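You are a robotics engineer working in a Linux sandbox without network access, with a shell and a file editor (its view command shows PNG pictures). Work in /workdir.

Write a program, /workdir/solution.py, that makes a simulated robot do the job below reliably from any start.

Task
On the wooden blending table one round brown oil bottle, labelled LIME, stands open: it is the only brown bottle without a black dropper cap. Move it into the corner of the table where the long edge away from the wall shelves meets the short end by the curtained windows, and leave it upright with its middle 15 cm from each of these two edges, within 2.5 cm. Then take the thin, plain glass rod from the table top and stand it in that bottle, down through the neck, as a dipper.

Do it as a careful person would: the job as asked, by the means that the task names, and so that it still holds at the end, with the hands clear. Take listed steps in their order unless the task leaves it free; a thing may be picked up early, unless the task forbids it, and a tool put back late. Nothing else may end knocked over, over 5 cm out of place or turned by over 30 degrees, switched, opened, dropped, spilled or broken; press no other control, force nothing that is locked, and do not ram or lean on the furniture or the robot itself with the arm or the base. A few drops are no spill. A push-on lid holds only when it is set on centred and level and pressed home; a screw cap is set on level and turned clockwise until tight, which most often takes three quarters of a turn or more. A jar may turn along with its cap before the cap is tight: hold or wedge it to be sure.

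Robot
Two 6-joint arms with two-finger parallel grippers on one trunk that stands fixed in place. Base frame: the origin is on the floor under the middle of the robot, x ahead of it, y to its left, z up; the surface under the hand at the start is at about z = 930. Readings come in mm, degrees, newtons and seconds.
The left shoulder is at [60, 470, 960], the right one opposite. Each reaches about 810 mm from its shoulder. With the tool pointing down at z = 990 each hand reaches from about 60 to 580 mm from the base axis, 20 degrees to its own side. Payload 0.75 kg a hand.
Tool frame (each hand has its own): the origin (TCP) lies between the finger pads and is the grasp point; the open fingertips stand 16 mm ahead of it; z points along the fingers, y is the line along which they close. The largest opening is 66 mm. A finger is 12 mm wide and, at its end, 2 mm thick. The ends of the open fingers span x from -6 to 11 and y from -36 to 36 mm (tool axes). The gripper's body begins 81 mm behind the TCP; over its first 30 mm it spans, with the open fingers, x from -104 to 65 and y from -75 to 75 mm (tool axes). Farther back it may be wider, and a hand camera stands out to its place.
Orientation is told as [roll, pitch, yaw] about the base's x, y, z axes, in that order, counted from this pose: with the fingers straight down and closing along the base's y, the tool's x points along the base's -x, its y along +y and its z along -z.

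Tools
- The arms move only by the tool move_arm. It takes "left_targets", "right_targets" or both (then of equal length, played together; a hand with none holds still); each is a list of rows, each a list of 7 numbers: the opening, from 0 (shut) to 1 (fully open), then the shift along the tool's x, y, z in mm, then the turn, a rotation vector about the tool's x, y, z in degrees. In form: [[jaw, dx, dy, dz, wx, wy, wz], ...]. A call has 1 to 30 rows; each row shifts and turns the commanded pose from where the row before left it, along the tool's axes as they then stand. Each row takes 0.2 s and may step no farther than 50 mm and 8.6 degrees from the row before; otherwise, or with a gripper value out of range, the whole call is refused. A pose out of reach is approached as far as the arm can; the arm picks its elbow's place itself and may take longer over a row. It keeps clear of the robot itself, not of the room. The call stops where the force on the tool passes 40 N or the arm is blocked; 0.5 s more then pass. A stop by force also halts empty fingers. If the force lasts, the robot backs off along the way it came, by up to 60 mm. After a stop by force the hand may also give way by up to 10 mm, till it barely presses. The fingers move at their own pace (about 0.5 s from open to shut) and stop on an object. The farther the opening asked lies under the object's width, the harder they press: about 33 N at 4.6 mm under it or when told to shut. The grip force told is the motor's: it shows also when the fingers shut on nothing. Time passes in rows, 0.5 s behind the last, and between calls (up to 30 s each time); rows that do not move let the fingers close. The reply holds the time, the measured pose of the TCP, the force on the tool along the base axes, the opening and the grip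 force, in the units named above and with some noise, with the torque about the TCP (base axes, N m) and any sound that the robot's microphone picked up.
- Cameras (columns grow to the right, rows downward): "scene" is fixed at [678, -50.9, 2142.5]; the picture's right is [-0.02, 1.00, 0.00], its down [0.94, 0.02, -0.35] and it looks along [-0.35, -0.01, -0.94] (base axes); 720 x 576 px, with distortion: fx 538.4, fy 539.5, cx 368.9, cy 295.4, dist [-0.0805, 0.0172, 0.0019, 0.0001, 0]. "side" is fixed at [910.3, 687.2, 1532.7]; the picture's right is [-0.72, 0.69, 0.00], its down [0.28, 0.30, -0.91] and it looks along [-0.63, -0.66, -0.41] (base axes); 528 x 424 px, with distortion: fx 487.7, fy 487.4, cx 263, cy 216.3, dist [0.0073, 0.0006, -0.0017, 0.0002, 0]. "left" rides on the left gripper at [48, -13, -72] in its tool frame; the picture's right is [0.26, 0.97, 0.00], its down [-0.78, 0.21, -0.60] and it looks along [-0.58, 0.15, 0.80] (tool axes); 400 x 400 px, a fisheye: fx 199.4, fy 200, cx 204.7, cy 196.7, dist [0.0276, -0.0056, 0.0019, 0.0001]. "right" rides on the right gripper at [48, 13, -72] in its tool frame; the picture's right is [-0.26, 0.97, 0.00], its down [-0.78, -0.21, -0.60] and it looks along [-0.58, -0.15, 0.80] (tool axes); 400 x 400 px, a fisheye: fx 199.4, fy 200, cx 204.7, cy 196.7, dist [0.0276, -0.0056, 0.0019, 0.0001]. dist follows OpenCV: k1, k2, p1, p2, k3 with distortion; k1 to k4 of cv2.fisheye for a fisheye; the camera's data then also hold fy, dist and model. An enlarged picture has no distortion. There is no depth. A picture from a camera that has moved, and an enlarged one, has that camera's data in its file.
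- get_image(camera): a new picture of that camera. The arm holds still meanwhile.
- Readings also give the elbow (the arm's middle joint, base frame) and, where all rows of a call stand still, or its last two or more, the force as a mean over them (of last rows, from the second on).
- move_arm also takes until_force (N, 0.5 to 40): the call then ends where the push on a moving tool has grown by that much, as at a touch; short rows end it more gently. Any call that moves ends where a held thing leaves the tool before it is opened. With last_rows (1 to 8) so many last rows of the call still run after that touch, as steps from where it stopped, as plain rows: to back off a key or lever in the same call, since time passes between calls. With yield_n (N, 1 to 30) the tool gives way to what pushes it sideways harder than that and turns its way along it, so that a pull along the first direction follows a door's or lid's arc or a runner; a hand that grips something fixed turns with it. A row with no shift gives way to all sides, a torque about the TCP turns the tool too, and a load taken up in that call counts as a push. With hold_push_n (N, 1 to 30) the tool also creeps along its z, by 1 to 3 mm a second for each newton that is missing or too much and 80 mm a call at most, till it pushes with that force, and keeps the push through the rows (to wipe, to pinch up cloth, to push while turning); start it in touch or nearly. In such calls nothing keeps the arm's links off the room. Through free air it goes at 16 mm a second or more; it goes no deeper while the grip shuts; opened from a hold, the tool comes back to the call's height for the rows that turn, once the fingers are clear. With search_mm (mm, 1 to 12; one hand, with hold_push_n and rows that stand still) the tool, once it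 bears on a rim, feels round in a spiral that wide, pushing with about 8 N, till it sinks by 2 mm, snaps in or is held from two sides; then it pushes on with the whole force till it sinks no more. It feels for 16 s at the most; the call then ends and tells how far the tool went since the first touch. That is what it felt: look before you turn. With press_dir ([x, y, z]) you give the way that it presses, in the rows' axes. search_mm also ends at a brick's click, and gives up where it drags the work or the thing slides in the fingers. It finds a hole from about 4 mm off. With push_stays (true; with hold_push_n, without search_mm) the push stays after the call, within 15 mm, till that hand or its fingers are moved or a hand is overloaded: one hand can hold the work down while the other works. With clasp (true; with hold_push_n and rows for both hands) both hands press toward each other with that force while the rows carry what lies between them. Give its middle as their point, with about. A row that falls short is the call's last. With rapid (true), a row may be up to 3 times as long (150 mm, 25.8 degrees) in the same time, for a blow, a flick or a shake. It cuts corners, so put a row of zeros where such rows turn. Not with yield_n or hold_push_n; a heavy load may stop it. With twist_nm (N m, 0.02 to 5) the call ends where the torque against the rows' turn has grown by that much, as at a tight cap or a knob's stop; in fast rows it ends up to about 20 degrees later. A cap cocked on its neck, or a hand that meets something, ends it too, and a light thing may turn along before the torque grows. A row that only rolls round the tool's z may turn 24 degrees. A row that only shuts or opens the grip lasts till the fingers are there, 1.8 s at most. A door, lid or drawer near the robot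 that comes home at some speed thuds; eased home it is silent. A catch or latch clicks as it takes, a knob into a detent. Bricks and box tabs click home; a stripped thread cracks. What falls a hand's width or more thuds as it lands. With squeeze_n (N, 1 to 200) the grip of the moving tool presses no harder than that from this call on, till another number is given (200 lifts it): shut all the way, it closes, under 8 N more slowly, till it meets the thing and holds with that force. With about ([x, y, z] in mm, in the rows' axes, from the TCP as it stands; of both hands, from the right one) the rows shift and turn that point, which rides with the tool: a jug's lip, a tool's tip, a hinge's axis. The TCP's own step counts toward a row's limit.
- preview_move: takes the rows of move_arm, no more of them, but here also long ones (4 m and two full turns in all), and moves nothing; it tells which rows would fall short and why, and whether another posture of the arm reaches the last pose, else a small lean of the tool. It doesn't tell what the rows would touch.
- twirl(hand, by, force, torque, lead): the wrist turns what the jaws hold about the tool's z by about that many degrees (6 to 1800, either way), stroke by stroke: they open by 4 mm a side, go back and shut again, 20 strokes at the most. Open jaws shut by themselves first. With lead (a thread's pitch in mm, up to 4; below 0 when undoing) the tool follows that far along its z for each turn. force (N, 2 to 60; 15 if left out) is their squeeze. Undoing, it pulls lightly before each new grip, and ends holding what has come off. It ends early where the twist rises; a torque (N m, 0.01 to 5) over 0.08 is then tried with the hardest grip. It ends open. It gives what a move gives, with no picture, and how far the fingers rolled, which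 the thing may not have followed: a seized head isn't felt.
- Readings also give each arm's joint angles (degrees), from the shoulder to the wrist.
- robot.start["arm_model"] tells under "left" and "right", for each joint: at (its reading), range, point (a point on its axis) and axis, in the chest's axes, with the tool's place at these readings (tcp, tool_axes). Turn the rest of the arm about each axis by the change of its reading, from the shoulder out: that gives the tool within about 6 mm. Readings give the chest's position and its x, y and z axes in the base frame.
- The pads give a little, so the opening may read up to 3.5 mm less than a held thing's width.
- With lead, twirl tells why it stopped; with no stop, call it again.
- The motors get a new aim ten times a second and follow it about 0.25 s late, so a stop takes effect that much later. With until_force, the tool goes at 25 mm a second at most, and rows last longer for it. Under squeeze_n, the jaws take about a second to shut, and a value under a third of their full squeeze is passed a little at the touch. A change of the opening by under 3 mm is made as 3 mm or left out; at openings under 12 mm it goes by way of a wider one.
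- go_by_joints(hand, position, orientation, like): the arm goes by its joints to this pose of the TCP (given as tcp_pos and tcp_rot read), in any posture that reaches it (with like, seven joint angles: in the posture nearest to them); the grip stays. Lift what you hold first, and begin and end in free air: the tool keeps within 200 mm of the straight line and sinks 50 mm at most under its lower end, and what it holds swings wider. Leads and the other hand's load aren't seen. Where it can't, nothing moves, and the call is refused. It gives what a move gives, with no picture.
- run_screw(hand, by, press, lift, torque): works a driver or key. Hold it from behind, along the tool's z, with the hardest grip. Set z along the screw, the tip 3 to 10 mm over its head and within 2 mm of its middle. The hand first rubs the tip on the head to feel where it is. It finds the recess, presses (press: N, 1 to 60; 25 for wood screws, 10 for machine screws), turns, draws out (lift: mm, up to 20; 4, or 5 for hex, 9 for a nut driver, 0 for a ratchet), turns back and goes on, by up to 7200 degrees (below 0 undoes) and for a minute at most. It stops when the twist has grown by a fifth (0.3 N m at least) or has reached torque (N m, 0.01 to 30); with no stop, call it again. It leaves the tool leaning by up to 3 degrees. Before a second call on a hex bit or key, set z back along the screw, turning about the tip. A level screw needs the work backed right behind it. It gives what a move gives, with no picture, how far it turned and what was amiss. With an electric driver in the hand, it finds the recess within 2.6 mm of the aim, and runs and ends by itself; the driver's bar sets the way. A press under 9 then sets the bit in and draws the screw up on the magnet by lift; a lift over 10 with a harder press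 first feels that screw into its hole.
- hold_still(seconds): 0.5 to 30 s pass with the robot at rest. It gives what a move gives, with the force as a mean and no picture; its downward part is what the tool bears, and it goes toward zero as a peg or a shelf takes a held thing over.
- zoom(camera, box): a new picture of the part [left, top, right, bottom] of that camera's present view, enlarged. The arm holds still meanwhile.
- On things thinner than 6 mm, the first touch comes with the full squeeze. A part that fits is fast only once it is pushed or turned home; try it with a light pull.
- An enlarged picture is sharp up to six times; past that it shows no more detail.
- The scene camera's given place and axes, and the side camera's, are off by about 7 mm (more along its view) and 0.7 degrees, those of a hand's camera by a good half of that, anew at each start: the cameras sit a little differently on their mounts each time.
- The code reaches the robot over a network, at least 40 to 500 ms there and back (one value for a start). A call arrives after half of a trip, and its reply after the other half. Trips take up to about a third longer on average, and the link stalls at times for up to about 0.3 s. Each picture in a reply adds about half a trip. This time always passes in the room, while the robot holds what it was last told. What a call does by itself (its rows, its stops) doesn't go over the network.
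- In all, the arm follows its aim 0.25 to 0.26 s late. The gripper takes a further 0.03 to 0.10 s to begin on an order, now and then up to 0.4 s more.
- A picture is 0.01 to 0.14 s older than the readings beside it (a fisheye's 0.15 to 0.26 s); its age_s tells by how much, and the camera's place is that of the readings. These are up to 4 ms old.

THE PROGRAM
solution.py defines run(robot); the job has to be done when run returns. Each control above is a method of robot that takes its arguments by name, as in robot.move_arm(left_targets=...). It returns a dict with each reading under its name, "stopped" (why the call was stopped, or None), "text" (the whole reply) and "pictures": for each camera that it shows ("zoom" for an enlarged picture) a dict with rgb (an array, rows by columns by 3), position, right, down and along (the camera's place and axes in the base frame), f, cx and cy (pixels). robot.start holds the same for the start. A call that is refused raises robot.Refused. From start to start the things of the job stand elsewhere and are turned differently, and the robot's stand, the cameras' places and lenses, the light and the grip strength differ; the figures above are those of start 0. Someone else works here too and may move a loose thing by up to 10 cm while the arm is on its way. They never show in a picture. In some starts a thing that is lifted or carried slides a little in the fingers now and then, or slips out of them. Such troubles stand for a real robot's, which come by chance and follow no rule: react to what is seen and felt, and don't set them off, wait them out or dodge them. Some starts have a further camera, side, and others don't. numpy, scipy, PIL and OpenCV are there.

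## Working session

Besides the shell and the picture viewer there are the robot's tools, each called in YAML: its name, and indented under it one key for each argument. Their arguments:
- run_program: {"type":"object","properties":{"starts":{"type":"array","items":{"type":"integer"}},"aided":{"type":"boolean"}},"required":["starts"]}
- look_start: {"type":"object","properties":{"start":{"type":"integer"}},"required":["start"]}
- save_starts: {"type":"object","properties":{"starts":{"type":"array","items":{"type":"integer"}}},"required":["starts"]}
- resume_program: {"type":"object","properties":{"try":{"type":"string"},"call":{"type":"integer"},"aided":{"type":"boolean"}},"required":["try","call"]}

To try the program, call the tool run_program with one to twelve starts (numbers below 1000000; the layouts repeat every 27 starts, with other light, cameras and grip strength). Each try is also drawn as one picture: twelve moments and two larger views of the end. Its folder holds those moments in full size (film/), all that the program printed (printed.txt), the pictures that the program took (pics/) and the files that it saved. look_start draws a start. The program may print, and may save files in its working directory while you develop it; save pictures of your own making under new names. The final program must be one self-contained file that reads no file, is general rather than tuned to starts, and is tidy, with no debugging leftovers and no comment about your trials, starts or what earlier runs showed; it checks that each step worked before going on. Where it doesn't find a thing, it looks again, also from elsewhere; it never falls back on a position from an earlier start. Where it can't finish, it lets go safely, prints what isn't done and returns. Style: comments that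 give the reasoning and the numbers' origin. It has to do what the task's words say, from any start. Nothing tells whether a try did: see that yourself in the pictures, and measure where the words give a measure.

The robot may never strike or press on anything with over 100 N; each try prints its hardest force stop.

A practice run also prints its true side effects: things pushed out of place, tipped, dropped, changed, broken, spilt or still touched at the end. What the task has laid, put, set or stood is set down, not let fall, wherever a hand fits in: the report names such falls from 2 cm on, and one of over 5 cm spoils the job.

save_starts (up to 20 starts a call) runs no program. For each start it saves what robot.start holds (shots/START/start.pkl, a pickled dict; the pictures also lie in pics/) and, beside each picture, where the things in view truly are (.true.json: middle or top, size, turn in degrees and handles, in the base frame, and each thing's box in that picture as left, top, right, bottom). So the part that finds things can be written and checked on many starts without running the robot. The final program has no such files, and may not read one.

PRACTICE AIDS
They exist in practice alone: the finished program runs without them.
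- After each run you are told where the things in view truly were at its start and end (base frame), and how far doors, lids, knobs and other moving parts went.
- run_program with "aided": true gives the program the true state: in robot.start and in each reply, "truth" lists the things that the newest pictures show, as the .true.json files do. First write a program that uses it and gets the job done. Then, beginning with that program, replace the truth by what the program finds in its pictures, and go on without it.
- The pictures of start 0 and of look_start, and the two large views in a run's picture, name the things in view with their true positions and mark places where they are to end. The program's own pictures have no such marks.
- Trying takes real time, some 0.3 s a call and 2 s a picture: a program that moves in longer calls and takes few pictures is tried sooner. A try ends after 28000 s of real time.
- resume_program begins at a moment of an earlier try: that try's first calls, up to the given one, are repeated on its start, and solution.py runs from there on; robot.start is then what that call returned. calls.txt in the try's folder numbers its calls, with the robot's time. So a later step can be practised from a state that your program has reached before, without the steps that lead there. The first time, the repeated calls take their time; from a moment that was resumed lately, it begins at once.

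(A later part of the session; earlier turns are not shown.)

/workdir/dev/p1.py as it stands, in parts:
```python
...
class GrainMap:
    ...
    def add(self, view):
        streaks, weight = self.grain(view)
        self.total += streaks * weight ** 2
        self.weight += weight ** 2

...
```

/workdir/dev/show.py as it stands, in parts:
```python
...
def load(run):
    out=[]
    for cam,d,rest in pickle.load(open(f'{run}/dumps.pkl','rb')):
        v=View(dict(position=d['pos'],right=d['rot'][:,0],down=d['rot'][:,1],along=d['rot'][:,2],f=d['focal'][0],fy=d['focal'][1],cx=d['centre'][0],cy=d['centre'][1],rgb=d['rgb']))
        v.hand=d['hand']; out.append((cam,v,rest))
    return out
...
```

run_program:
  starts: [2,9,17,16,5,6,7,8,10,11]

```text
start 2: the program ran to its end; ended at 405 s after 218 calls; force stops 0; side effects: none; picture: runs/014_start2/film.png
truly, at the start (base frame, mm): dropper bottle middle [531.0, -23.0, 977.0], turned 110.0 degrees; blending table left end top [410.0, -300.0, 930.0], turned -90.0 degrees; glass rod middle [390.0, -200.0, 933.0], turned -90.0 degrees; dropper cap middle [470.0, -400.0, 985.0], turned -90.0 degrees; dropper cap middle [612.0, -443.0, 1004.0], turned -43.0 degrees; dropper cap middle [618.0, -394.0, 1004.0], turned -133.0 degrees; dropper cap middle [626.0, -505.0, 1004.0], turned 167.0 degrees; dropper bottle middle [612.0, -443.0, 977.0], turned -43.0 degrees; dropper cap middle [618.0, -341.0, 1004.0], turned 72.0 degrees; dropper bottle middle [618.0, -394.0, 977.0], turned -133.0 degrees; dropper bottle middle [626.0, -505.0, 977.0], turned 167.0 degrees; dropper bottle middle [618.0, -341.0, 977.0], turned 72.0 degrees; dropper cap middle [577.0, -199.0, 1004.0], turned -126.0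 degrees; dropper cap middle [673.0, -302.0, 1004.0], turned 142.0 degrees; dropper bottle middle [577.0, -199.0, 977.0], turned -126.0 degrees
truly, at the end (base frame, mm): dropper bottle middle [436.0, 90.0, 977.0], turned 107.0 degrees; blending table left end top [410.0, -300.0, 930.0], turned -90.0 degrees; glass rod middle [437.0, 90.0, 1014.0], turned -111.0 degrees; dropper cap middle [470.0, -400.0, 985.0], turned -90.0 degrees; dropper cap middle [612.0, -443.0, 1004.0], turned -43.0 degrees; dropper cap middle [618.0, -394.0, 1004.0], turned -133.0 degrees; dropper cap middle [626.0, -505.0, 1004.0], turned 167.0 degrees; dropper bottle middle [612.0, -443.0, 977.0], turned -43.0 degrees; dropper cap middle [618.0, -341.0, 1004.0], turned 72.0 degrees; dropper bottle middle [618.0, -394.0, 977.0], turned -133.0 degrees; dropper bottle middle [626.0, -505.0, 977.0], turned 167.0 degrees
Trouble: the fingers closed to 0.0 mm, not on the rod

start 9: the program ran to its end; ended at 293 s after 154 calls; force stops 0; side effects: none; picture: runs/014_start9/film.png
truly, at the start (base frame, mm): dropper bottle middle [457.0, 38.0, 977.0], turned 86.0 degrees; blending table left end top [410.0, -100.0, 930.0], turned -90.0 degrees; glass rod middle [390.0, 0.0, 933.0], turned -90.0 degrees; dropper cap middle [470.0, -200.0, 985.0], turned -90.0 degrees; dropper cap middle [626.0, -305.0, 1004.0], turned 167.0 degrees; dropper cap middle [625.0, 95.0, 1004.0], turned -73.0 degrees; dropper cap middle [577.0, 1.0, 1004.0], turned -126.0 degrees; dropper cap middle [612.0, -243.0, 1004.0], turned -43.0 degrees; dropper bottle middle [626.0, -305.0, 977.0], turned 167.0 degrees; dropper bottle middle [625.0, 95.0, 977.0], turned -73.0 degrees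; dropper bottle middle [577.0, 1.0, 977.0], turned -126.0 degrees; dropper bottle middle [612.0, -243.0, 977.0], turned -43.0 degrees; dropper cap middle [684.0, 238.0, 1004.0], turned -123.0 degrees; dropper cap middle [618.0, -194.0, 1004.0], turned -133.0 degrees; dropper cap middle [700.0, 181.0, 1004.0], turned 147.0 degrees
truly, at the end (base frame, mm): dropper bottle middle [435.0, 292.0, 977.0], turned 109.0 degrees; blending table left end top [410.0, -100.0, 930.0], turned -90.0 degrees; glass rod middle [434.0, 291.0, 1014.0], turned -157.0 degrees; dropper cap middle [470.0, -200.0, 985.0], turned -90.0 degrees

start 17: the program ran to its end; ended at 358 s after 209 calls; force stops 0; side effects: none; picture: runs/014_start17/film.png
truly, at the start (base frame, mm): dropper bottle middle [514.0, -170.0, 977.0], turned 87.0 degrees; blending table left end top [360.0, -200.0, 930.0], turned -90.0 degrees; glass rod middle [340.0, -100.0, 933.0], turned -90.0 degrees; dropper cap middle [420.0, -300.0, 985.0], turned -90.0 degrees; dropper cap middle [576.0, -405.0, 1004.0], turned 167.0 degrees; dropper cap middle [562.0, -343.0, 1004.0], turned -43.0 degrees; dropper bottle middle [576.0, -405.0, 977.0], turned 167.0 degrees; dropper cap middle [568.0, -294.0, 1004.0], turned -133.0 degrees; dropper bottle middle [562.0, -343.0, 977.0], turned -43.0 degrees; dropper bottle middle [568.0, -294.0, 977.0], turned -133.0 degrees; dropper cap middle [568.0, -241.0, 1004.0], turned 72.0 degrees; dropper bottle middle [568.0, -241.0, 977.0], turned 72.0 degrees; dropper cap middle [680.0, -513.0, 1004.0], turned 162.0 degrees; dropper bottle middle [666.0, -451.0, 994.0], turned -145.0 degrees; dropper bottle middle [666.0, -400.0, 994.0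], turned 146.0 degrees; dropper bottle middle [663.0, -343.0, 994.0], turned 170.0 degrees
truly, at the end (base frame, mm): dropper bottle middle [392.0, 190.0, 977.0], turned 132.0 degrees; blending table left end top [360.0, -200.0, 930.0], turned -90.0 degrees; glass rod middle [393.0, 190.0, 1014.0], turned -23.0 degrees; dropper cap middle [420.0, -300.0, 985.0], turned -90.0 degrees; dropper cap middle [576.0, -405.0, 1004.0], turned 167.0 degrees; dropper cap middle [562.0, -343.0, 1004.0], turned -43.0 degrees; dropper bottle middle [576.0, -405.0, 977.0], turned 167.0 degrees; dropper bottle middle [562.0, -343.0, 977.0], turned -43.0 degrees; dropper cap middle [568.0, -294.0, 1004.0], turned -133.0 degrees; dropper bottle middle [568.0, -294.0, 977.0], turned -133.0 degrees; dropper cap middle [568.0, -241.0, 1004.0], turned 72.0 degrees; dropper bottle middle [568.0, -241.0, 977.0], turned 72.0 degrees

start 16: the program ran to its end; ended at 352 s after 194 calls; force stops 0; side effects: none; picture: runs/014_start16/film.png
truly, at the start (base frame, mm): dropper bottle middle [502.0, -144.0, 977.0], turned 159.0 degrees; blending table left end top [360.0, -350.0, 930.0], turned -90.0 degrees; glass rod middle [340.0, -250.0, 933.0], turned -90.0 degrees; dropper cap middle [527.0, -250.0, 1004.0], turned -126.0 degrees; dropper cap middle [575.0, -155.0, 1004.0], turned -73.0 degrees; dropper bottle middle [527.0, -250.0, 977.0], turned -126.0 degrees; dropper cap middle [420.0, -450.0, 985.0], turned -90.0 degrees; dropper bottle middle [575.0, -155.0, 977.0], turned -73.0 degrees; dropper cap middle [568.0, -391.0, 1004.0], turned 72.0 degrees; dropper cap middle [650.0, -165.0, 1004.0], turned -168.0 degrees; dropper cap middle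 [622.0, -353.0, 1004.0], turned 142.0 degrees; dropper bottle middle [622.0, -260.0, 994.0], turned 35.0 degrees; dropper cap middle [568.0, -444.0, 1004.0], turned -133.0 degrees; dropper bottle middle [568.0, -391.0, 977.0], turned 72.0 degrees; dropper cap middle [650.0, -69.0, 1004.0], turned 147.0 degrees; dropper cap middle [634.0, -12.0, 1004.0], turned -123.0 degrees
truly, at the end (base frame, mm): dropper bottle middle [384.0, 42.0, 977.0], turned -121.0 degrees; blending table left end top [360.0, -350.0, 930.0], turned -90.0 degrees; glass rod middle [384.0, 43.0, 1014.0], turned -155.0 degrees; dropper cap middle [420.0, -450.0, 985.0], turned -90.0 degrees; dropper cap middle [562.0, -494.0, 1004.0], turned -43.0 degrees; dropper cap middle [568.0, -444.0, 1004.0], turned -133.0 degrees; dropper cap middle [568.0, -391.0, 1004.0], turned 72.0 degrees; dropper cap middle [576.0, -555.0, 1004.0], turned 167.0 degrees; dropper bottle middle [562.0, -494.0, 977.0], turned -43.0 degrees; dropper bottle middle [568.0, -444.0, 977.0], turned -133.0 degrees; dropper cap middle [527.0, -250.0, 1004.0], turned -126.0 degrees; dropper bottle middle [568.0, -391.0, 977.0], turned 72.0 degrees; dropper bottle middle [576.0, -555.0, 977.0], turned 167.0 degrees; dropper bottle middle [527.0, -250.0, 977.0], turned -126.0 degrees; dropper cap middle [622.0, -353.0, 1004.0], turned 142.0 degrees
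Trouble: the fingers closed to 0.0 mm, not on the rod

start 5: the program ran to its end; ended at 259 s after 148 calls; force stops 0; side effects: none; picture: runs/014_start5/film.png
truly, at the start (base frame, mm): dropper bottle middle [514.0, 18.0, 977.0], turned -84.0 degrees; blending table left end top [360.0, -250.0, 930.0], turned -90.0 degrees; glass rod middle [340.0, -150.0, 933.0], turned -90.0 degrees; dropper cap middle [420.0, -350.0, 985.0], turned -90.0 degrees; dropper cap middle [562.0, -393.0, 1004.0], turned -43.0 degrees; dropper cap middle [576.0, -455.0, 1004.0], turned 167.0 degrees; dropper cap middle [568.0, -344.0, 1004.0], turned -133.0 degrees; dropper bottle middle [562.0, -393.0, 977.0], turned -43.0 degrees; dropper bottle middle [576.0, -455.0, 977.0], turned 167.0 degrees; dropper cap middle [568.0, -291.0, 1004.0], turned 72.0 degrees; dropper bottle middle [568.0, -344.0, 977.0], turned -133.0 degrees; dropper bottle middle [568.0, -291.0, 977.0], turned 72.0 degrees; dropper cap middle [623.0, -252.0, 1004.0], turned 142.0 degrees; dropper bottle middle [666.0, -450.0, 994.0], turned 146.0 degrees; dropper bottle middle [666.0, -501.0, 994.0], turned -145.0 degrees; dropper cap middle [527.0, -149.0, 1004.0], turned -126.0 degrees
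truly, at the end (base frame, mm): dropper bottle middle [382.0, 145.0, 977.0], turned -53.0 degrees; blending table left end top [360.0, -250.0, 930.0], turned -90.0 degrees; glass rod middle [383.0, 145.0, 1014.0], turned -41.0 degrees; dropper cap middle [420.0, -350.0, 985.0], turned -90.0 degrees; dropper cap middle [562.0, -393.0, 1004.0], turned -43.0 degrees; dropper cap middle [576.0, -455.0, 1004.0], turned 167.0 degrees; dropper cap middle [568.0, -344.0, 1004.0], turned -133.0 degrees; dropper bottle middle [562.0, -393.0, 977.0], turned -43.0 degrees; dropper bottle middle [576.0, -455.0, 977.0], turned 167.0 degrees; dropper cap middle [568.0, -291.0, 1004.0], turned 72.0 degrees; dropper bottle middle [568.0, -344.0, 977.0], turned -133.0 degrees; dropper bottle middle [568.0, -291.0, 977.0], turned 72.0 degrees

start 6: the program ran to its end; ended at 490 s after 251 calls; force stops 0; side effects: none; picture: runs/014_start6/film.png
truly, at the start (base frame, mm): dropper bottle middle [479.0, -71.0, 977.0], turned 159.0 degrees; blending table left end top [410.0, -300.0, 930.0], turned -90.0 degrees; glass rod middle [390.0, -200.0, 933.0], turned -90.0 degrees; dropper cap middle [470.0, -400.0, 985.0], turned -90.0 degrees; dropper cap middle [612.0, -443.0, 1004.0], turned -43.0 degrees; dropper cap middle [618.0, -394.0, 1004.0], turned -133.0 degrees; dropper cap middle [626.0, -505.0, 1004.0], turned 167.0 degrees; dropper bottle middle [612.0, -443.0, 977.0], turned -43.0 degrees; dropper cap middle [618.0, -341.0, 1004.0], turned 72.0 degrees; dropper bottle middle [618.0, -394.0, 977.0], turned -133.0 degrees; dropper bottle middle [626.0, -505.0, 977.0], turned 167.0 degrees; dropper bottle middle [618.0, -341.0, 977.0],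 turned 72.0 degrees; dropper cap middle [577.0, -199.0, 1004.0], turned -126.0 degrees; dropper cap middle [673.0, -302.0, 1004.0], turned 142.0 degrees; dropper bottle middle [577.0, -199.0, 977.0], turned -126.0 degrees
truly, at the end (base frame, mm): dropper bottle middle [438.0, 96.0, 977.0], turned 142.0 degrees; blending table left end top [410.0, -300.0, 930.0], turned -90.0 degrees; glass rod middle [438.0, 95.0, 1014.0], turned -81.0 degrees; dropper cap middle [470.0, -400.0, 985.0], turned -90.0 degrees; dropper cap middle [612.0, -443.0, 1004.0], turned -43.0 degrees; dropper cap middle [618.0, -394.0, 1004.0], turned -133.0 degrees; dropper cap middle [626.0, -505.0, 1004.0], turned 167.0 degrees; dropper bottle middle [612.0, -443.0, 977.0], turned -43.0 degrees; dropper cap middle [618.0, -341.0, 1004.0], turned 72.0 degrees; dropper bottle middle [618.0, -394.0, 977.0], turned -133.0 degrees; dropper bottle middle [626.0, -505.0, 977.0], turned 167.0 degrees; dropper bottle middle [618.0, -341.0, 977.0], turned 72.0 degrees
Trouble: the fingers closed to 0.0 mm, not on the rod
Trouble: no open bottle was seen standing on the table

start 7: the program ran to its end; ended at 226 s after 130 calls; force stops 0; side effects: none; picture: runs/014_start7/film.png
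truly, at the start (base frame, mm): dropper bottle middle [463.0, -78.0, 977.0], turned -74.0 degrees; blending table left end top [410.0, -300.0, 930.0], turned -90.0 degrees; glass rod middle [390.0, -200.0, 933.0], turned -90.0 degrees; dropper cap middle [577.0, -200.0, 1004.0], turned -126.0 degrees; dropper cap middle [470.0, -400.0, 985.0], turned -90.0 degrees; dropper bottle middle [577.0, -200.0, 977.0], turned -126.0 degrees; dropper cap middle [625.0, -105.0, 1004.0], turned -73.0 degrees; dropper cap middle [618.0, -341.0, 1004.0], turned 72.0 degrees; dropper bottle middle [625.0, -105.0, 977.0], turned -73.0 degrees; dropper cap middle [618.0, -394.0, 1004.0], turned -133.0 degrees; dropper bottle middle [618.0, -341.0, 977.0], turned 72.0 degrees; dropper cap middle [672.0, -303.0, 1004.0], turned 142.0 degrees; dropper bottle middle [672.0, -210.0, 994.0], turned 35.0 degrees; dropper cap middle [612.0, -444.0, 1004.0], turned -43.0 degrees; dropper cap middle [700.0, -115.0, 1004.0], turned -168.0 degrees
truly, at the end (base frame, mm): dropper bottle middle [433.0, 99.0, 977.0], turned -77.0 degrees; blending table left end top [410.0, -300.0, 930.0], turned -90.0 degrees; glass rod middle [431.0, 98.0, 1014.0], turned -48.0 degrees; dropper cap middle [470.0, -400.0, 985.0], turned -90.0 degrees; dropper cap middle [612.0, -444.0, 1004.0], turned -43.0 degrees; dropper cap middle [618.0, -394.0, 1004.0], turned -133.0 degrees; dropper cap middle [626.0, -505.0, 1004.0], turned 167.0 degrees; dropper bottle middle [612.0, -444.0, 977.0], turned -43.0 degrees; dropper cap middle [618.0, -341.0, 1004.0], turned 72.0 degrees; dropper bottle middle [618.0, -394.0, 977.0], turned -133.0 degrees; dropper bottle middle [626.0, -505.0, 977.0], turned 167.0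 degrees; dropper bottle middle [618.0, -341.0, 977.0], turned 72.0 degrees

start 8: the program ran to its end; ended at 401 s after 215 calls; force stops 0; side effects: none; picture: runs/014_start8/film.png
truly, at the start (base frame, mm): dropper bottle middle [406.0, -98.0, 977.0], turned -73.0 degrees; blending table left end top [360.0, -250.0, 930.0], turned -90.0 degrees; glass rod middle [340.0, -150.0, 933.0], turned -90.0 degrees; dropper cap middle [420.0, -350.0, 985.0], turned -90.0 degrees; dropper cap middle [527.0, -150.0, 1004.0], turned -126.0 degrees; dropper bottle middle [527.0, -150.0, 977.0], turned -126.0 degrees; dropper cap middle [568.0, -291.0, 1004.0], turned 72.0 degrees; dropper cap middle [575.0, -55.0, 1004.0], turned -73.0 degrees; dropper cap middle [568.0, -344.0, 1004.0], turned -133.0 degrees; dropper bottle middle [568.0, -291.0, 977.0], turned 72.0 degrees; dropper cap middle [622.0, -253.0, 1004.0], turned 142.0 degrees; dropper bottle middle [575.0, -55.0, 977.0], turned -73.0 degrees; dropper cap middle [562.0, -394.0, 1004.0], turned -43.0 degrees; dropper bottle middle [568.0, -344.0, 977.0], turned -133.0 degrees; dropper bottle middle [622.0, -160.0, 994.0], turned 35.0 degrees; dropper bottle middle [622.0, -253.0, 977.0], turned 142.0 degrees
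truly, at the end (base frame, mm): dropper bottle middle [384.0, 146.0, 977.0], turned -14.0 degrees; blending table left end top [360.0, -250.0, 930.0], turned -90.0 degrees; glass rod middle [384.0, 146.0, 1014.0], turned -100.0 degrees; dropper cap middle [420.0, -350.0, 985.0], turned -90.0 degrees; dropper cap middle [562.0, -394.0, 1004.0], turned -43.0 degrees; dropper cap middle [576.0, -455.0, 1004.0], turned 167.0 degrees; dropper cap middle [568.0, -344.0, 1004.0], turned -133.0 degrees; dropper bottle middle [562.0, -394.0, 977.0], turned -43.0 degrees; dropper bottle middle [576.0, -455.0, 977.0], turned 167.0 degrees; dropper cap middle [568.0, -291.0, 1004.0], turned 72.0 degrees; dropper bottle middle [568.0, -344.0, 977.0], turned -133.0 degrees; dropper bottle middle [568.0, -291.0, 977.0], turned 72.0 degrees
Trouble: the rod does not lie where it was seen

start 10: the program ran to its end; ended at 508 s after 255 calls; force stops 0; side effects: none; picture: runs/014_start10/film.png
truly, at the start (base frame, mm): dropper bottle middle [417.0, -75.0, 977.0], turned 138.0 degrees; blending table left end top [360.0, -300.0, 930.0], turned -90.0 degrees; glass rod middle [340.0, -200.0, 933.0], turned -90.0 degrees; dropper cap middle [527.0, -200.0, 1004.0], turned -126.0 degrees; dropper cap middle [420.0, -400.0, 985.0], turned -90.0 degrees; dropper bottle middle [527.0, -200.0, 977.0], turned -126.0 degrees; dropper cap middle [575.0, -105.0, 1004.0], turned -73.0 degrees; dropper cap middle [568.0, -341.0, 1004.0], turned 72.0 degrees; dropper cap middle [568.0, -394.0, 1004.0], turned -133.0 degrees; dropper bottle middle [575.0, -105.0, 977.0], turned -73.0 degrees; dropper bottle middle [568.0, -341.0, 977.0], turned 72.0 degrees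; dropper cap middle [622.0, -303.0, 1004.0], turned 142.0 degrees; dropper cap middle [562.0, -444.0, 1004.0], turned -43.0 degrees; dropper bottle middle [622.0, -210.0, 994.0], turned 35.0 degrees; dropper bottle middle [568.0, -394.0, 977.0], turned -133.0 degrees; dropper cap middle [650.0, -115.0, 1004.0], turned -168.0 degrees
truly, at the end (base frame, mm): dropper bottle middle [377.0, 102.0, 977.0], turned 144.0 degrees; blending table left end top [360.0, -300.0, 930.0], turned -90.0 degrees; glass rod middle [378.0, 101.0, 1014.0], turned 72.0 degrees; dropper cap middle [420.0, -400.0, 985.0], turned -90.0 degrees; dropper cap middle [562.0, -444.0, 1004.0], turned -43.0 degrees; dropper cap middle [568.0, -394.0, 1004.0], turned -133.0 degrees; dropper cap middle [576.0, -505.0, 1004.0], turned 167.0 degrees; dropper bottle middle [562.0, -444.0, 977.0], turned -43.0 degrees; dropper cap middle [568.0, -341.0, 1004.0], turned 72.0 degrees; dropper bottle middle [568.0, -394.0, 977.0], turned -133.0 degrees; dropper bottle middle [576.0, -505.0, 977.0], turned 167.0 degrees; dropper bottle middle [568.0, -341.0, 977.0], turned 72.0 degrees; dropper cap middle [527.0, -200.0, 1004.0], turned -126.0 degrees; dropper bottle middle [527.0, -200.0, 977.0], turned -126.0 degrees
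Trouble: no open bottle was seen standing on the table
Trouble: the rod does not lie where it was seen

start 11: the program ran to its end; ended at 285 s after 156 calls; force stops 0; side effects: none; picture: runs/014_start11/film.png
truly, at the start (base frame, mm): dropper bottle middle [464.0, 18.0, 977.0], turned -161.0 degrees; blending table left end top [360.0, -200.0, 930.0], turned -90.0 degrees; glass rod middle [340.0, -100.0, 933.0], turned -90.0 degrees; dropper cap middle [420.0, -300.0, 985.0], turned -90.0 degrees; dropper cap middle [576.0, -405.0, 1004.0], turned 167.0 degrees; dropper cap middle [562.0, -343.0, 1004.0], turned -43.0 degrees; dropper bottle middle [576.0, -405.0, 977.0], turned 167.0 degrees; dropper cap middle [568.0, -294.0, 1004.0], turned -133.0 degrees; dropper bottle middle [562.0, -343.0, 977.0], turned -43.0 degrees; dropper bottle middle [568.0, -294.0, 977.0], turned -133.0 degrees; dropper cap middle [568.0, -241.0, 1004.0], turned 72.0 degrees; dropper bottle middle [568.0, -241.0, 977.0], turned 72.0 degrees; dropper cap middle [680.0, -513.0, 1004.0], turned 162.0 degrees; dropper bottle middle [666.0, -451.0, 994.0], turned -145.0 degrees; dropper bottle middle [666.0, -400.0, 994.0], turned 146.0 degrees; dropper bottle middle [663.0, -343.0, 994.0], turned 170.0 degrees
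truly, at the end (base frame, mm): dropper bottle middle [378.0, 201.0, 977.0], turned -170.0 degrees; blending table left end top [360.0, -200.0, 930.0], turned -90.0 degrees; glass rod middle [378.0, 201.0, 1014.0], turned -46.0 degrees; dropper cap middle [420.0, -300.0, 985.0], turned -90.0 degrees; dropper cap middle [576.0, -405.0, 1004.0], turned 167.0 degrees; dropper cap middle [562.0, -343.0, 1004.0], turned -43.0 degrees; dropper bottle middle [576.0, -405.0, 977.0], turned 167.0 degrees; dropper bottle middle [562.0, -343.0, 977.0], turned -43.0 degrees; dropper cap middle [568.0, -294.0, 1004.0], turned -133.0 degrees; dropper bottle middle [568.0, -294.0, 977.0], turned -133.0 degrees; dropper cap middle [568.0, -241.0, 1004.0], turned 72.0 degrees; dropper bottle middle [568.0, -241.0, 977.0], turned 72.0 degrees
```

```bash
cd /workdir && python3 brief.py 014; for s in 2 9 17 16 5 6 7 8 10 11; do echo "== $s"; grep -E "#[0-9]+ (corner|rod \[|candidates)" runs/014_start$s/log.txt | head -3 | cut -c1-150 | tr -s ' '; grep "bottle seen" runs/014_start$s/log.txt | tail -1| cut -c1-80; done
```

```text
== 014_start2 404.6 #218 real 589 side
   160.4 #90 TROUBLE the fingers closed to 0.0 mm, not on the rod
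    r23.6 cz (-2.7, 18.6) worst 1.8 none 0 / 19 lat 1.3 dz [5, 0, 0, 1, 0, 0, 0, -4] end [ 0.4 -0.4 2. ] 4 [-0.3 -3.6 7. ] ['1.5']
== 014_start5 258.8 #148 real 378 side
    l23.3 cz (0.5, 3.3) worst 0.2 none 0 / 12 lat 2.0 dz [-5, -2, 0, 0, 0, 0] end [-0.3 0.1 1.6] 0 [-1.9 -4.5 6.1] ['0.7']
== 014_start6 490.0 #251 real 718 side
   204.5 #107 TROUBLE the fingers closed to 0.0 mm, not on the rod
   330.0 #159 TROUBLE no open bottle was seen standing on the table
    r22.9 cz (-0.9, 12.8) worst 0.3 none 0 / 12 lat 2.2 dz [-5, 0, 0, 0, 0, 0] end [-0.3 -0.5 1.9] 0 [2.7 4.9 6.5] ['1.3']
== 014_start7 224.9 #130 real 337 side
    r22.4 cz (-1.2, 15.9) worst 0.3 none 0 / 12 lat 2.0 dz [-7, 1, -1, 0, 0, 0] end [-1.5 0.9 0.5] 0 [0.2 2.7 6.6] ['3.3']
== 014_start8 400.5 #215 real 580 side
   206.6 #109 TROUBLE the rod does not lie where it was seen
   369.2 #205    >> right hand out of reach, approached as far as the arm can: row 1 (row 1: the arm can't take that pose from this posture; short by 0.0 mm and 4.0 degrees)
    l22.9 cz (-18.7, 11.2) worst 0.9 none 0 / 13 lat 1.7 dz [-6, -2, -1, 0, 0, 0] end [-0.3 -0.2 2.2] 20 [ 5.3 13. 10.7] ['0.7']
== 014_start9 292.6 #154 real 432 side
    l24.3 cz (-2.4, 2.4) worst 2.0 none 0 / 18 lat 2.0 dz [1, 0, 0, 0, 0, 0] end [-0.7 -0.7 0.1] 0 [-6.3 0. 6.7] ['1.4']
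== 014_start10 508.0 #255 real 757 side
   143.0 #59 TROUBLE no open bottle was seen standing on the table
   284.6 #137 TROUBLE the rod does not lie where it was seen
    l22.9 cz (-0.5, 1.9) worst 0.3 none 5 / 18 lat 2.5 dz [-12, 0, -1, 0, 0, 1] end [ 0.1 -0.2 0.6] 0 [1.4 4. 6.1] ['0.9']
== 014_start11 284.5 #156 real 428 side
    l23.7 cz (-9.5, 1.2) worst 0.3 none 5 / 18 lat 1.8 dz [2, -1, -1, 0, 0, 0] end [-0.2 -0.1 -0. ] 0 [-1.2 -1.5 5.5] ['0.5']
== 014_start16 351.2 #194 real 521 side
   182.9 #102 TROUBLE the fingers closed to 0.0 mm, not on the rod
    r22.9 cz (-15.8, 17.6) worst 0.3 none 0 / 12 lat 1.4 dz [-6, 2, -1, 0, 0, 0] end [0.4 0.2 0.9] 0 [0.8 3.4 6.5] ['0.9']
== 014_start17 357.7 #209 real 568 side
    r10.9 l24.6 cz (-0.9, 7.8) worst 1.2 none 0 / 12 lat 2.8 dz [-6, 1, 0, 0, 0, 0] end [ 1.1 -0.9 2.9] 16 [ -3.7 -10.1 12.3] ['1.9']
== 2
 67.0 #33 corner [285.5 227. 930. ] [ 0. -89.1]
 67.0 #33 candidates [(0.99, array([530., -34.])), (0.35, array([ 676., -608.])), (0.15, array([ 590., -432.]))]
 67.0 #33 rod [ 388. -213. 933.] 0.0 0.44929227
 131.2 #70 bottle seen [436.7  78.9 930. ] [ 1.2 -0.4  0. ] 0.7484400172329573
== 9
 72.7 #34 corner [285.3 438.5 930. ] [ -0.3 -89.9]
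 72.7 #34 candidates [(0.77, array([454., 28.])), (0.1, array([ 702., -628.])), (0.05, array([ 736., -604.]))]
 72.7 #34 rod [387. -8. 933.] -0.5 0.3983699
 136.8 #76 bottle seen [435.3 286.3 930. ] [ 0.8 -2.4  0. ] 0.8250228663373764
== 17
 61.2 #32 corner [229.6 342.5 930. ] [ -1.1 -90.5]
 61.2 #32 candidates [(0.48, array([ 498., -172.])), (0.13, array([784., 178.])), (0.11, array([808., 148.]))]
 61.2 #32 rod [ 323. -100. 933.] -0.5 0.3384915
 197.8 #120 bottle seen [378.3 188.1 930. ] [ 1.6 -3.2  0. ] 0.629349415957803
== 16
 71.2 #33 corner [218.6 203.1 930. ] [ -0.6 -90.6]
 71.2 #33 candidates [(0.81, array([ 484., -136.])), (0.1, array([ 696., -624.])), (0.08, array([ 556., -192.]))]
 71.2 #33 rod [ 322. -240. 933.] -0.5 0.45709246
 152.5 #82 bottle seen [369.5  52.9 930. ] [2.4 1.2 0. ] 0.6111380323521554
== 5
 63.9 #32 corner [240.8 284.6 930. ] [ 0.5 -89.6]
 63.9 #32 candidates [(0.62, array([520., 4.])), (0.04, array([640., 282.])), (0.03, array([628., -92.]))]
 63.9 #32 rod [ 349. -160. 933.] 0.5 0.4112427
 121.5 #72 bottle seen [389.9 135.3 930. ] [-2.  -0.4  0. ] 0.781030071619993
== 6
 63.2 #32 corner [288.7 248.2 930. ] [ -0.1 -90. ]
 63.2 #32 candidates [(0.97, array([478., -64.])), (0.47, array([828., 116.])), (0.23, array([672., -16.]))]
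 96.5 #43 candidates [(0.97, array([476., -66.])), (0.47, array([828., 116.])), (0.28, array([796., -48.]))]
 176.9 #87 bottle seen [440.3 101.4 930. ] [2.  3.2 0. ] 0.5888207277476403
== 7
 71.3 #33 corner [274.9 255.2 930. ] [ 0.4 -90.2]
 71.3 #33 candidates [(1.0, array([454., -70.])), (0.15, array([648., 52.])), (0.13, array([ 584., -520.]))]
 71.3 #33 rod [ 382. -191.5 933. ] 0.0 0.40009776
 136.8 #71 bottle seen [425.5 109.4 930. ] [-0.4  4.8  0. ] 0.6541064951821651
== 8
 69.0 #34 corner [235.3 276.5 930. ] [ 0.5 -89.4]
 69.0 #34 candidates [(0.51, array([ 400., -118.])), (0.21, array([ 670., -624.])), (0.08, array([ 650., -448.]))]
 100.8 #45 candidates [(0.99, array([ 408., -118.])), (0.21, array([ 670., -624.])), (0.08, array([ 650., -448.]))]
 187.4 #102 bottle seen [386.9 128.2 930. ] [0.4 0.  0. ] 0.7151952379689153
== 10
 66.8 #33 corner [191.5 259.4 930. ] [ 1. -90.]
 66.8 #33 candidates [(0.8, array([384., -70.])), (0.39, array([828., 176.])), (0.23, array([ 618., -594.]))]
 99.9 #44 candidates [(0.96, array([386., -72.])), (0.39, array([828., 176.])), (0.23, array([ 618., -594.]))]
 262.9 #128 bottle seen [345.7 112.3 930. ] [1.6 2.8 0. ] 0.7240203957589306
== 11
 68.3 #32 corner [243.2 351.5 930. ] [ 0.3 -89.8]
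 68.3 #32 candidates [(0.92, array([476., 20.])), (0.29, array([ 542., -410.])), (0.18, array([ 650., -416.]))]
 68.3 #32 rod [352. -99. 933.] 0.0 0.43895513
 127.9 #70 bottle seen [391.5 206.  930. ] [-2.4  4.   0. ] 0.8345853112582416
```

```bash
cd /workdir && python3 - <<'EOF'
import json,glob
for s in (0,10):
    seen=set()
    for f in glob.glob(f'shots/{s}/pics/*.true.json'):
        t=json.load(open(f))
        for k in t:
            if k!='things': print(f,k,t[k])
        for th in t['things']:
            if not th['name'].startswith('dropper') and th['name'] not in seen:
                seen.add(th['name']); print(s,{k:v for k,v in th.items() if k!='box'})
EOF
ls runs/014_start10 runs/014_start10/pics | head -60; for s in 2 6 16; do echo == $s; grep -B22 -m1 "TROUBLE the fingers" runs/014_start$s/log.txt | cut -c1-130 | tr -s ' '; grep -A12 -m1 "TROUBLE the fingers" runs/014_start$s/log.txt | grep "rod \["; done
```

```text
shots/0/pics/000_side.true.json time_s 0.0
0 {'name': 'blending table left end', 'top': [360.0, -250.0, 930.0], 'size': [840.0, 200.0], 'yaw': -90.0}
0 {'name': 'glass rod', 'centre': [340.0, -150.0, 933.0], 'size': [6.0, 6.0, 160.0], 'yaw': -90.0, 'tilt': 90, 'foot_top_z': [930.0, 936.0]}
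shots/0/pics/000_scene.true.json time_s 0.0
shots/0/pics/000_right.true.json time_s 0.0
shots/0/pics/000_left.true.json time_s 0.0
shots/10/pics/000_side.true.json time_s 0.0
10 {'name': 'blending table left end', 'top': [360.0, -300.0, 930.0], 'size': [840.0, 200.0], 'yaw': -90.0}
10 {'name': 'glass rod', 'centre': [340.0, -200.0, 933.0], 'size': [6.0, 6.0, 160.0], 'yaw': -90.0, 'tilt': 90, 'foot_top_z': [930.0, 936.0]}
shots/10/pics/000_scene.true.json time_s 0.0
shots/10/pics/000_right.true.json time_s 0.0
shots/10/pics/000_left.true.json time_s 0.0
runs/014_start10:
calls.pkl
calls.txt
dumps.pkl
film
film.png
log.txt
pics
printed.txt
solution.py

runs/014_start10/pics:
000_left.json
000_left.png
000_right.json
000_right.png
000_scene.json
000_scene.png
000_side.json
000_side.png
005_zoom.json
005_zoom.png
006_zoom.json
006_zoom.png
007_zoom.json
007_zoom.png
008_zoom.json
008_zoom.png
009_zoom.json
009_zoom.png
010_zoom.json
010_zoom.png
014_right.json
014_right.png
018_right.json
018_right.png
023_right.json
023_right.png
027_right.json
027_right.png
034_left.json
034_left.png
038_left.json
038_left.png
042_left.json
042_left.png
049_right.json
049_right.png
053_right.json
053_right.png
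057_right.json
057_right.png
064_left.json
064_left.png
069_right.json
069_right.png
073_right.json
073_right.png
076_right.json
076_right.png
== 2
 122.3 #63 lower [ 1.5 -0. 1.6] 4 [ 8.7 14. 11.2]
 123.6 #64 lower [2.2 0.5 1.3] 8 [ 8.8 17.1 13.3]
 124.9 #65 lower [2.3 0.6 1.3] 12 [ 8.6 14.9 14.9]
 126.2 #66 placed [2.2 0.5 1.4] 41.5
 131.2 #70 look right at [ 405. 53. 1053.] shift [ 0.2 -13.9 -5. ] turn [-2. -1.3 -0.2]
 131.2 #70 bottle seen [436.7 78.9 930. ] [ 1.2 -0.4 0. ] 0.7484400172329573
 131.2 #70 rod plan 25.0 right 0.0 10 -20.0 [-96. -86. -76. -66. -56. -46. -36. -26. -16.]
 139.3 #74 look right at [ 399. -216. 1049.] shift [ 0.1 -16.5 -0.2] turn [-2.6 -0.4 0.1]
 139.3 #74 rod seen [1. 0. 0.] 0.0 0.51117784
 143.3 #77 look right at [ 427. -213. 996.] shift [ -0.4 -17.3 -0.5] turn [-1.7 -0.5 0.8]
 143.3 #77 rod seen [ 1. -0.5 0. ] 181.0 0.4168984
 146.2 #79 settle right [ 2.8 -1.9 1.4] [-0.1 -0.3 -0.2] [3.9 0.8 6.7]
 147.5 #80 settle right [-1. 0.3 -2.6] [-0.3 -0.1 -0.2] [5.7 3.2 6. ]
 148.8 #81 lower [-0.7 1.2 15.3] 0 [1.8 2.3 6.7]
 150.1 #82 lower [-0.4 1.2 7.9] 0 [2.4 2.9 6. ]
 151.4 #83 lower [ 0.9 -0.6 1.1] 0 [2. 2.4 6.6]
 152.7 #84 lower [ 1.1 -0.6 0.7] 4 [ 7.3 7.4 16. ]
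 153.9 #85 lower [ 1.2 -0.5 0.6] 8 [ 2.8 5.5 21. ]
 155.2 #86 lower [ 1.2 -0.4 0.6] 12 [ 1. 2.8 23.8]
 157.6 #88 gripped 0.0 [0.8 0.7 0.7] 22.3
 159.1 #89 settle right [ -0.9 -3.4 -14.9] [-1. 1.3 -0.3] [-10.6 -8.2 -5.7]
 160.4 #90 settle right [ 0.3 -1.1 -8. ] [-1.2 0.9 0.1] [ 1.4 0.8 -3.1]
 160.4 #90 TROUBLE the fingers closed to 0.0 mm, not on the rod 
 228.7 #120 rod [ 403.  -135.8  933. ] 358.0 0.41318753
== 6
 168.6 #80 lower [ 1.7 2.2 -0.8] 4 [5.2 7.1 9.6]
 169.8 #81 lower [ 1.9 2.8 -0.9] 8 [ 5.3 7.2 11.1]
 171.0 #82 lower [ 2.2 3.2 -0.9] 12 [ 6.3 8.4 13. ]
 172.2 #83 placed [ 2.1 3.1 -0.9] 42.4
 176.9 #87 look right at [ 410. 58. 1052.] shift [-0.5 5.3 6.7] turn [ 1.2 -2.5 1.9]
 176.9 #87 bottle seen [440.3 101.4 930. ] [2. 3.2 0. ] 0.5888207277476403
 176.9 #87 rod plan 25.0 right -0.5 10 -20.0 [-94. -84. -74. -64. -54. -44. -34. -24. -14.]
 185.1 #91 look right at [ 400. -189. 1034.] shift [-1.9 10.7 1.6] turn [ 2.4 -0.2 3.4]
 185.1 #91 rod seen [ 1. -0.5 0. ] 0.0 0.50639737
 188.4 #94 look right at [ 426. -195. 997.] shift [-3.1 9.4 0.6] turn [ 2.9 -0.6 3.7]
 188.4 #94 rod seen [ 1. -0.5 0. ] 180.5 0.40933445
 191.1 #96 settle right [-0.1 -0.8 1. ] [-0.2 -0. 0.3] [1.4 0.9 7.3]
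 192.3 #97 lower [ 0.7 0.4 15.3] 0 [2.1 1.4 6.2]
 193.5 #98 lower [ 0.6 -0.1 7.9] 0 [2.5 1.5 6.7]
 194.7 #99 lower [0.2 0.1 0.8] 0 [2.8 1.2 6.2]
 195.9 #100 lower [ 0.1 0.4 -0.1] 0 [ 6.4 5.5 15.8]
 197.1 #101 lower [ 0.1 0.4 -0.2] 4 [ 4.4 3.7 20.3]
 198.3 #102 lower [ 0.1 0.4 -0.2] 8 [ 0.1 0.9 21.3]
 199.6 #103 lower [ 0.2 0.6 -0.3] 12 [ 0.5 1.4 27.9]
 201.8 #105 gripped 0.0 [ 0.1 1.3 -0.2] 23.1
 203.2 #106 settle right [ -2.4 -2. -15.1] [-1.3 1.3 -0.1] [-14. -11.4 -4.4]
 204.5 #107 settle right [ 0. 0.3 -8.4] [-0.9 1.1 0.1] [-4.1 -3. -6.2]
 204.5 #107 TROUBLE the fingers closed to 0.0 mm, not on the rod 
== 16
 142.9 #75 lower [2. 1.5 0.6] 4 [ 2.4 -0.2 7.8]
 144.2 #76 lower [2.3 1.9 0.3] 8 [-1.2 -4.2 10.3]
 145.6 #77 lower [2.5 2.4 0.1] 12 [ 3.6 1.6 12.6]
 146.8 #78 placed [2.5 2.3 0.1] 40.9
 152.5 #82 look right at [ 366. 3. 1053.] shift [-12. 5.5 5.4] turn [ 2. -0.9 -1.3]
 152.5 #82 bottle seen [369.5 52.9 930. ] [2.4 1.2 0. ] 0.6111380323521554
 152.5 #82 rod plan 25.0 right -0.5 10 -20.0 [-103. -93. -73. -63. -53. -43. -33. -23. -13.]
 161.8 #86 look right at [ 325. -232. 1038.] shift [-21.3 12. -0.5] turn [1.7 0.6 0.7]
 161.8 #86 rod seen [ 1. -0. 0.] -0.5 0.5216823
 165.6 #89 look right at [ 363. -242. 994.] shift [-20.8 10.1 0.2] turn [2.5 0.5 0.9]
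 165.6 #89 rod seen [ 1. -1. 0.] 180.0 0.42101654
 168.6 #91 settle right [ 0.6 -1.4 1.4] [ 0.3 -0.1 0.2] [3.6 1.1 6.3]
 169.9 #92 lower [-0.3 0.9 15. ] 0 [1.5 1.5 6.9]
 171.2 #93 lower [-0.7 0.8 8.8] 0 [1.3 2.1 5.9]
 172.5 #94 lower [ 0.6 -1.1 2.2] 0 [1.7 2.2 6.3]
 173.8 #95 lower [ 1.2 -0.7 0.9] 0 [ 4.4 2.7 17.5]
 175.1 #96 lower [ 1.2 -0.6 0.8] 4 [ 2.1 0.8 21.1]
 176.4 #97 lower [ 1.2 -0.6 0.8] 8 [-0.5 -0.2 25.6]
 177.7 #98 lower [ 1.3 -0.6 0.7] 12 [-2.9 -2.4 33.4]
 180.1 #100 gripped 0.0 [1.1 0.1 1. ] 23.4
 181.6 #101 settle right [ -2.8 -2.4 -16.3] [-1.1 1.6 -0.4] [-8.8 -7.3 -4.6]
 182.9 #102 settle right [-0.5 0.8 -8.8] [-1. 1.2 0.3] [-0.6 -1. -8.2]
 182.9 #102 TROUBLE the fingers closed to 0.0 mm, not on the rod 
 250.5 #132 rod [ 327.  -307.9  933. ] 3.0 0.46160713
```

```bash
cd /workdir && for s in 2 6 16 8 10; do echo == $s; grep -E "#[0-9]+ (rod \[|rod seen|TROUBLE|gripped)" runs/014_start$s/log.txt | cut -c1-130 | tr -s ' '; done; ls runs/014_start2/film; grep -n "" runs/014_start2/calls.txt | sed -n 76,92p | cut -c1-150
```

```text
== 2
 67.0 #33 rod [ 388. -213. 933.] 0.0 0.44929227
 100.2 #45 gripped 41.5 [0.8 0.9 1.3]
 139.3 #74 rod seen [1. 0. 0.] 0.0 0.51117784
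 143.3 #77 rod seen [ 1. -0.5 0. ] 181.0 0.4168984
 157.6 #88 gripped 0.0 [0.8 0.7 0.7] 22.3
 160.4 #90 TROUBLE the fingers closed to 0.0 mm, not on the rod 
 228.7 #120 rod [ 403. -135.8 933. ] 358.0 0.41318753
 252.2 #127 rod seen [ 3. -0.1 0. ] 357.5 0.5187641
 255.9 #130 rod seen [0. 0. 0.] 537.5 0.40494183
 269.4 #140 gripped 4.8 [ 0.6 -1.1 1.1] 33.3
== 6
 114.1 #48 rod [ 389. -194. 933.] -0.5 0.41072273
 145.2 #60 gripped 42.4 [0.5 0.7 0. ]
 185.1 #91 rod seen [ 1. -0.5 0. ] 0.0 0.50639737
 188.4 #94 rod seen [ 1. -0.5 0. ] 180.5 0.40933445
 201.8 #105 gripped 0.0 [ 0.1 1.3 -0.2] 23.1
 204.5 #107 TROUBLE the fingers closed to 0.0 mm, not on the rod 
 330.0 #159 TROUBLE no open bottle was seen standing on the table 
 397.8 #190 rod [ 406. -243.9 933. ] 1.5 0.43690464
 415.5 #195 rod seen [2. 0.1 0. ] 1.5 0.49569163
 418.7 #198 rod seen [-0. 0.5 0. ] 181.5 0.4064384
 432.0 #209 gripped 4.8 [ 0.5 -3.2 -0.1] 30.5
== 16
 71.2 #33 rod [ 322. -240. 933.] -0.5 0.45709246
 104.9 #45 gripped 40.9 [0.9 0.4 0.3]
 161.8 #86 rod seen [ 1. -0. 0.] -0.5 0.5216823
 165.6 #89 rod seen [ 1. -1. 0.] 180.0 0.42101654
 180.1 #100 gripped 0.0 [1.1 0.1 1. ] 23.4
 182.9 #102 TROUBLE the fingers closed to 0.0 mm, not on the rod 
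 250.5 #132 rod [ 327. -307.9 933. ] 3.0 0.46160713
 270.4 #138 rod seen [1. 0.6 0. ] 3.0 0.5276704
 274.0 #141 rod seen [1. 0.1 0. ] 183.0 0.4206405
 288.5 #152 gripped 4.9 [ 0.2 -4.4 0.6] 29.9
== 8
 100.8 #45 rod [ 342. -169. 933.] 0.5 0.43157184
 136.8 #59 gripped 41.4 [-0.2 -1.6 0.3]
 206.6 #109 rod seen [-103.6 25.8 0. ] 179.0 -0.034472052
 206.6 #109 TROUBLE the rod does not lie where it was seen 
 273.0 #139 rod [ 343. -144.5 933. ] -0.5 0.45983768
 295.8 #146 rod seen [ 3. -0.5 0. ] 179.5 0.48382288
 299.0 #149 rod seen [-1. 0. 0.] 179.5 0.3790788
 312.3 #160 gripped 4.6 [-1. 2.7 3. ] 29.1
== 10
 143.0 #59 TROUBLE no open bottle was seen standing on the table 
 208.6 #88 rod [ 309. -200.6 933. ] 1.0 0.39780763
 228.4 #98 gripped 40.0 [ 1.4 -0.7 0.6]
 281.4 #134 rod seen [2. 0.5 0. ] 0.5 0.5103839
 284.6 #137 rod seen [-105.4 16.7 0. ] 4.0 -0.00931677
 284.6 #137 TROUBLE the rod does not lie where it was seen 
 370.4 #177 rod [ 322. -264.4 933. ] 4.0 0.45364928
 392.3 #183 rod seen [3. 0.7 0. ] 4.5 0.5074042
 395.4 #186 rod seen [ 1. -0.4 0. ] 184.0 0.41086966
 405.9 #195 gripped 4.8 [ 1.2 -5.6 6.1] 31.3
00_0s.png
01_17s.png
02_49s.png
03_80s.png
04_104s.png
05_124s.png
06_154s.png
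07_190s.png
08_241s.png
09_287s.png
10_360s.png
11_405s.png
76:76 143.3 s hold_still
77:77 143.4 s get_image
78:78 144.9 s move_arm
79:79 146.2 s move_arm
80:80 147.5 s move_arm
81:81 148.8 s move_arm
82:82 150.1 s move_arm
83:83 151.4 s move_arm
84:84 152.7 s move_arm
85:85 153.9 s move_arm
86:86 155.2 s move_arm
87:87 156.5 s move_arm
88:88 157.6 s move_arm
89:89 159.1 s move_arm
90:90 160.4 s move_arm
91:91 167.1 s move_arm
92:92 168.4 s move_arm
```

```bash
cd /workdir && python3 - <<'EOF'
import cv2,glob,numpy as np
fs=['runs/014_start2/film/06_154s.png']+sorted(glob.glob('runs/014_start6/film/*'))[6:7]+sorted(glob.glob('runs/014_start16/film/*'))[6:7]
print(fs, [f for f in sorted(glob.glob('runs/014_start6/film/*'))], sorted(glob.glob('runs/014_start16/film/*')))
im=cv2.imread(fs[0]); print(im.shape); cv2.imwrite('v/a.png',im)
EOF
```

```text
['runs/014_start2/film/06_154s.png', 'runs/014_start6/film/06_176s.png', 'runs/014_start16/film/06_143s.png'] ['runs/014_start6/film/00_0s.png', 'runs/014_start6/film/01_24s.png', 'runs/014_start6/film/02_45s.png', 'runs/014_start6/film/03_80s.png', 'runs/014_start6/film/04_113s.png', 'runs/014_start6/film/05_140s.png', 'runs/014_start6/film/06_176s.png', 'runs/014_start6/film/07_211s.png', 'runs/014_start6/film/08_269s.png', 'runs/014_start6/film/09_339s.png', 'runs/014_start6/film/10_408s.png', 'runs/014_start6/film/11_490s.png'] ['runs/014_start16/film/00_0s.png', 'runs/014_start16/film/01_18s.png', 'runs/014_start16/film/02_46s.png', 'runs/014_start16/film/03_70s.png', 'runs/014_start16/film/04_97s.png', 'runs/014_start16/film/05_115s.png', 'runs/014_start16/film/06_143s.png', 'runs/014_start16/film/07_170s.png', 'runs/014_start16/film/08_201s.png', 'runs/014_start16/film/09_242s.png', 'runs/014_start16/film/10_314s.png',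 'runs/014_start16/film/11_352s.png']
(400, 640, 3)
```

View /workdir/v/a.png

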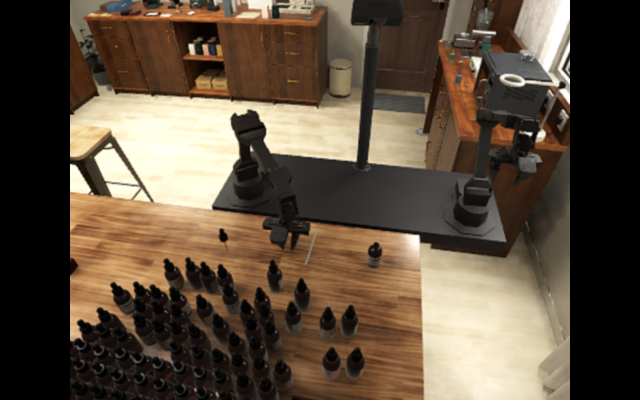

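```bash
cd /workdir && python3 - <<'EOF'
import cv2,numpy as np
a=[cv2.resize(cv2.imread('runs/014_start16/film/'+f)[130:330,180:440],None,fx=2,fy=2,interpolation=cv2.INTER_CUBIC) for f in ('06_143s.png','07_170s.png')]
cv2.imwrite('v/a.png',np.hstack(a))
EOF
```

```text
(no output)
```

View /workdir/v/a.png

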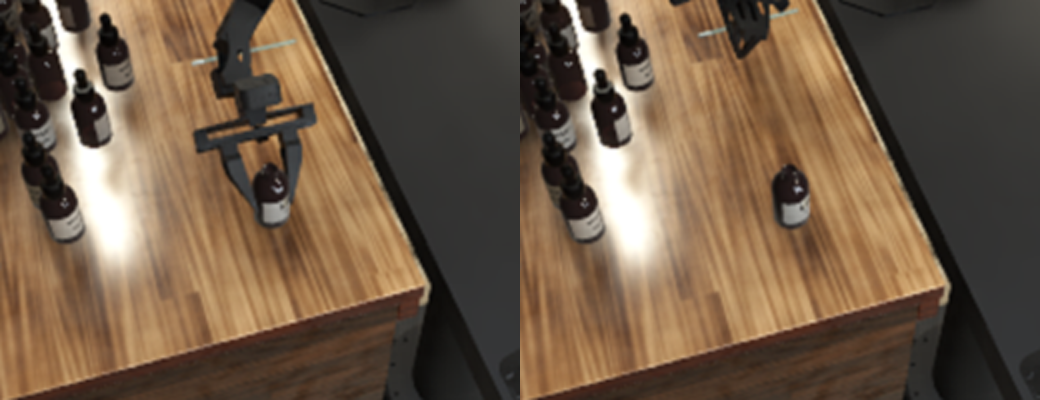

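```bash
cd /workdir && python3 - <<'EOF'
import json,glob
names={}
for f in glob.glob('shots/*/pics/*.true.json'):
    for th in json.load(open(f))['things']:
        names.setdefault(th['name'],[]).append((f.split('/')[1],{k:v for k,v in th.items() if k!='box'}))
for n,v in names.items(): print(n,len(v),v[0] if not n.startswith('dropper') else '')
EOF
cat start0/pics/000_scene.json | cut -c1-600; ls start0 start0/pics
```

```text
dropper bottle 1000 
blending table left end 160 ('3', {'name': 'blending table left end', 'top': [360.0, -250.0, 930.0], 'size': [840.0, 200.0], 'yaw': -90.0})
glass rod 160 ('3', {'name': 'glass rod', 'centre': [340.0, -150.0, 933.0], 'size': [6.0, 6.0, 160.0], 'yaw': -90.0, 'tilt': 90, 'foot_top_z': [930.0, 936.0]})
dropper cap 1120 
{"position": [678.0, -50.9, 2142.5], "right": [-0.0227, 0.9997, 0.0], "down": [0.938, 0.0213, -0.3461], "along": [-0.346, -0.0078, -0.9382], "f": 538.4, "cx": 368.9, "cy": 295.4, "fy": 539.5, "dist": [-0.0805, 0.0172, 0.0019, 0.0001, 0], "model": "radial", "age_s": 0.106}
start0:
pics

start0/pics:
000_left.json
000_left.png
000_right.json
000_right.png
000_scene.json
000_scene.png
000_side.json
000_side.png
```

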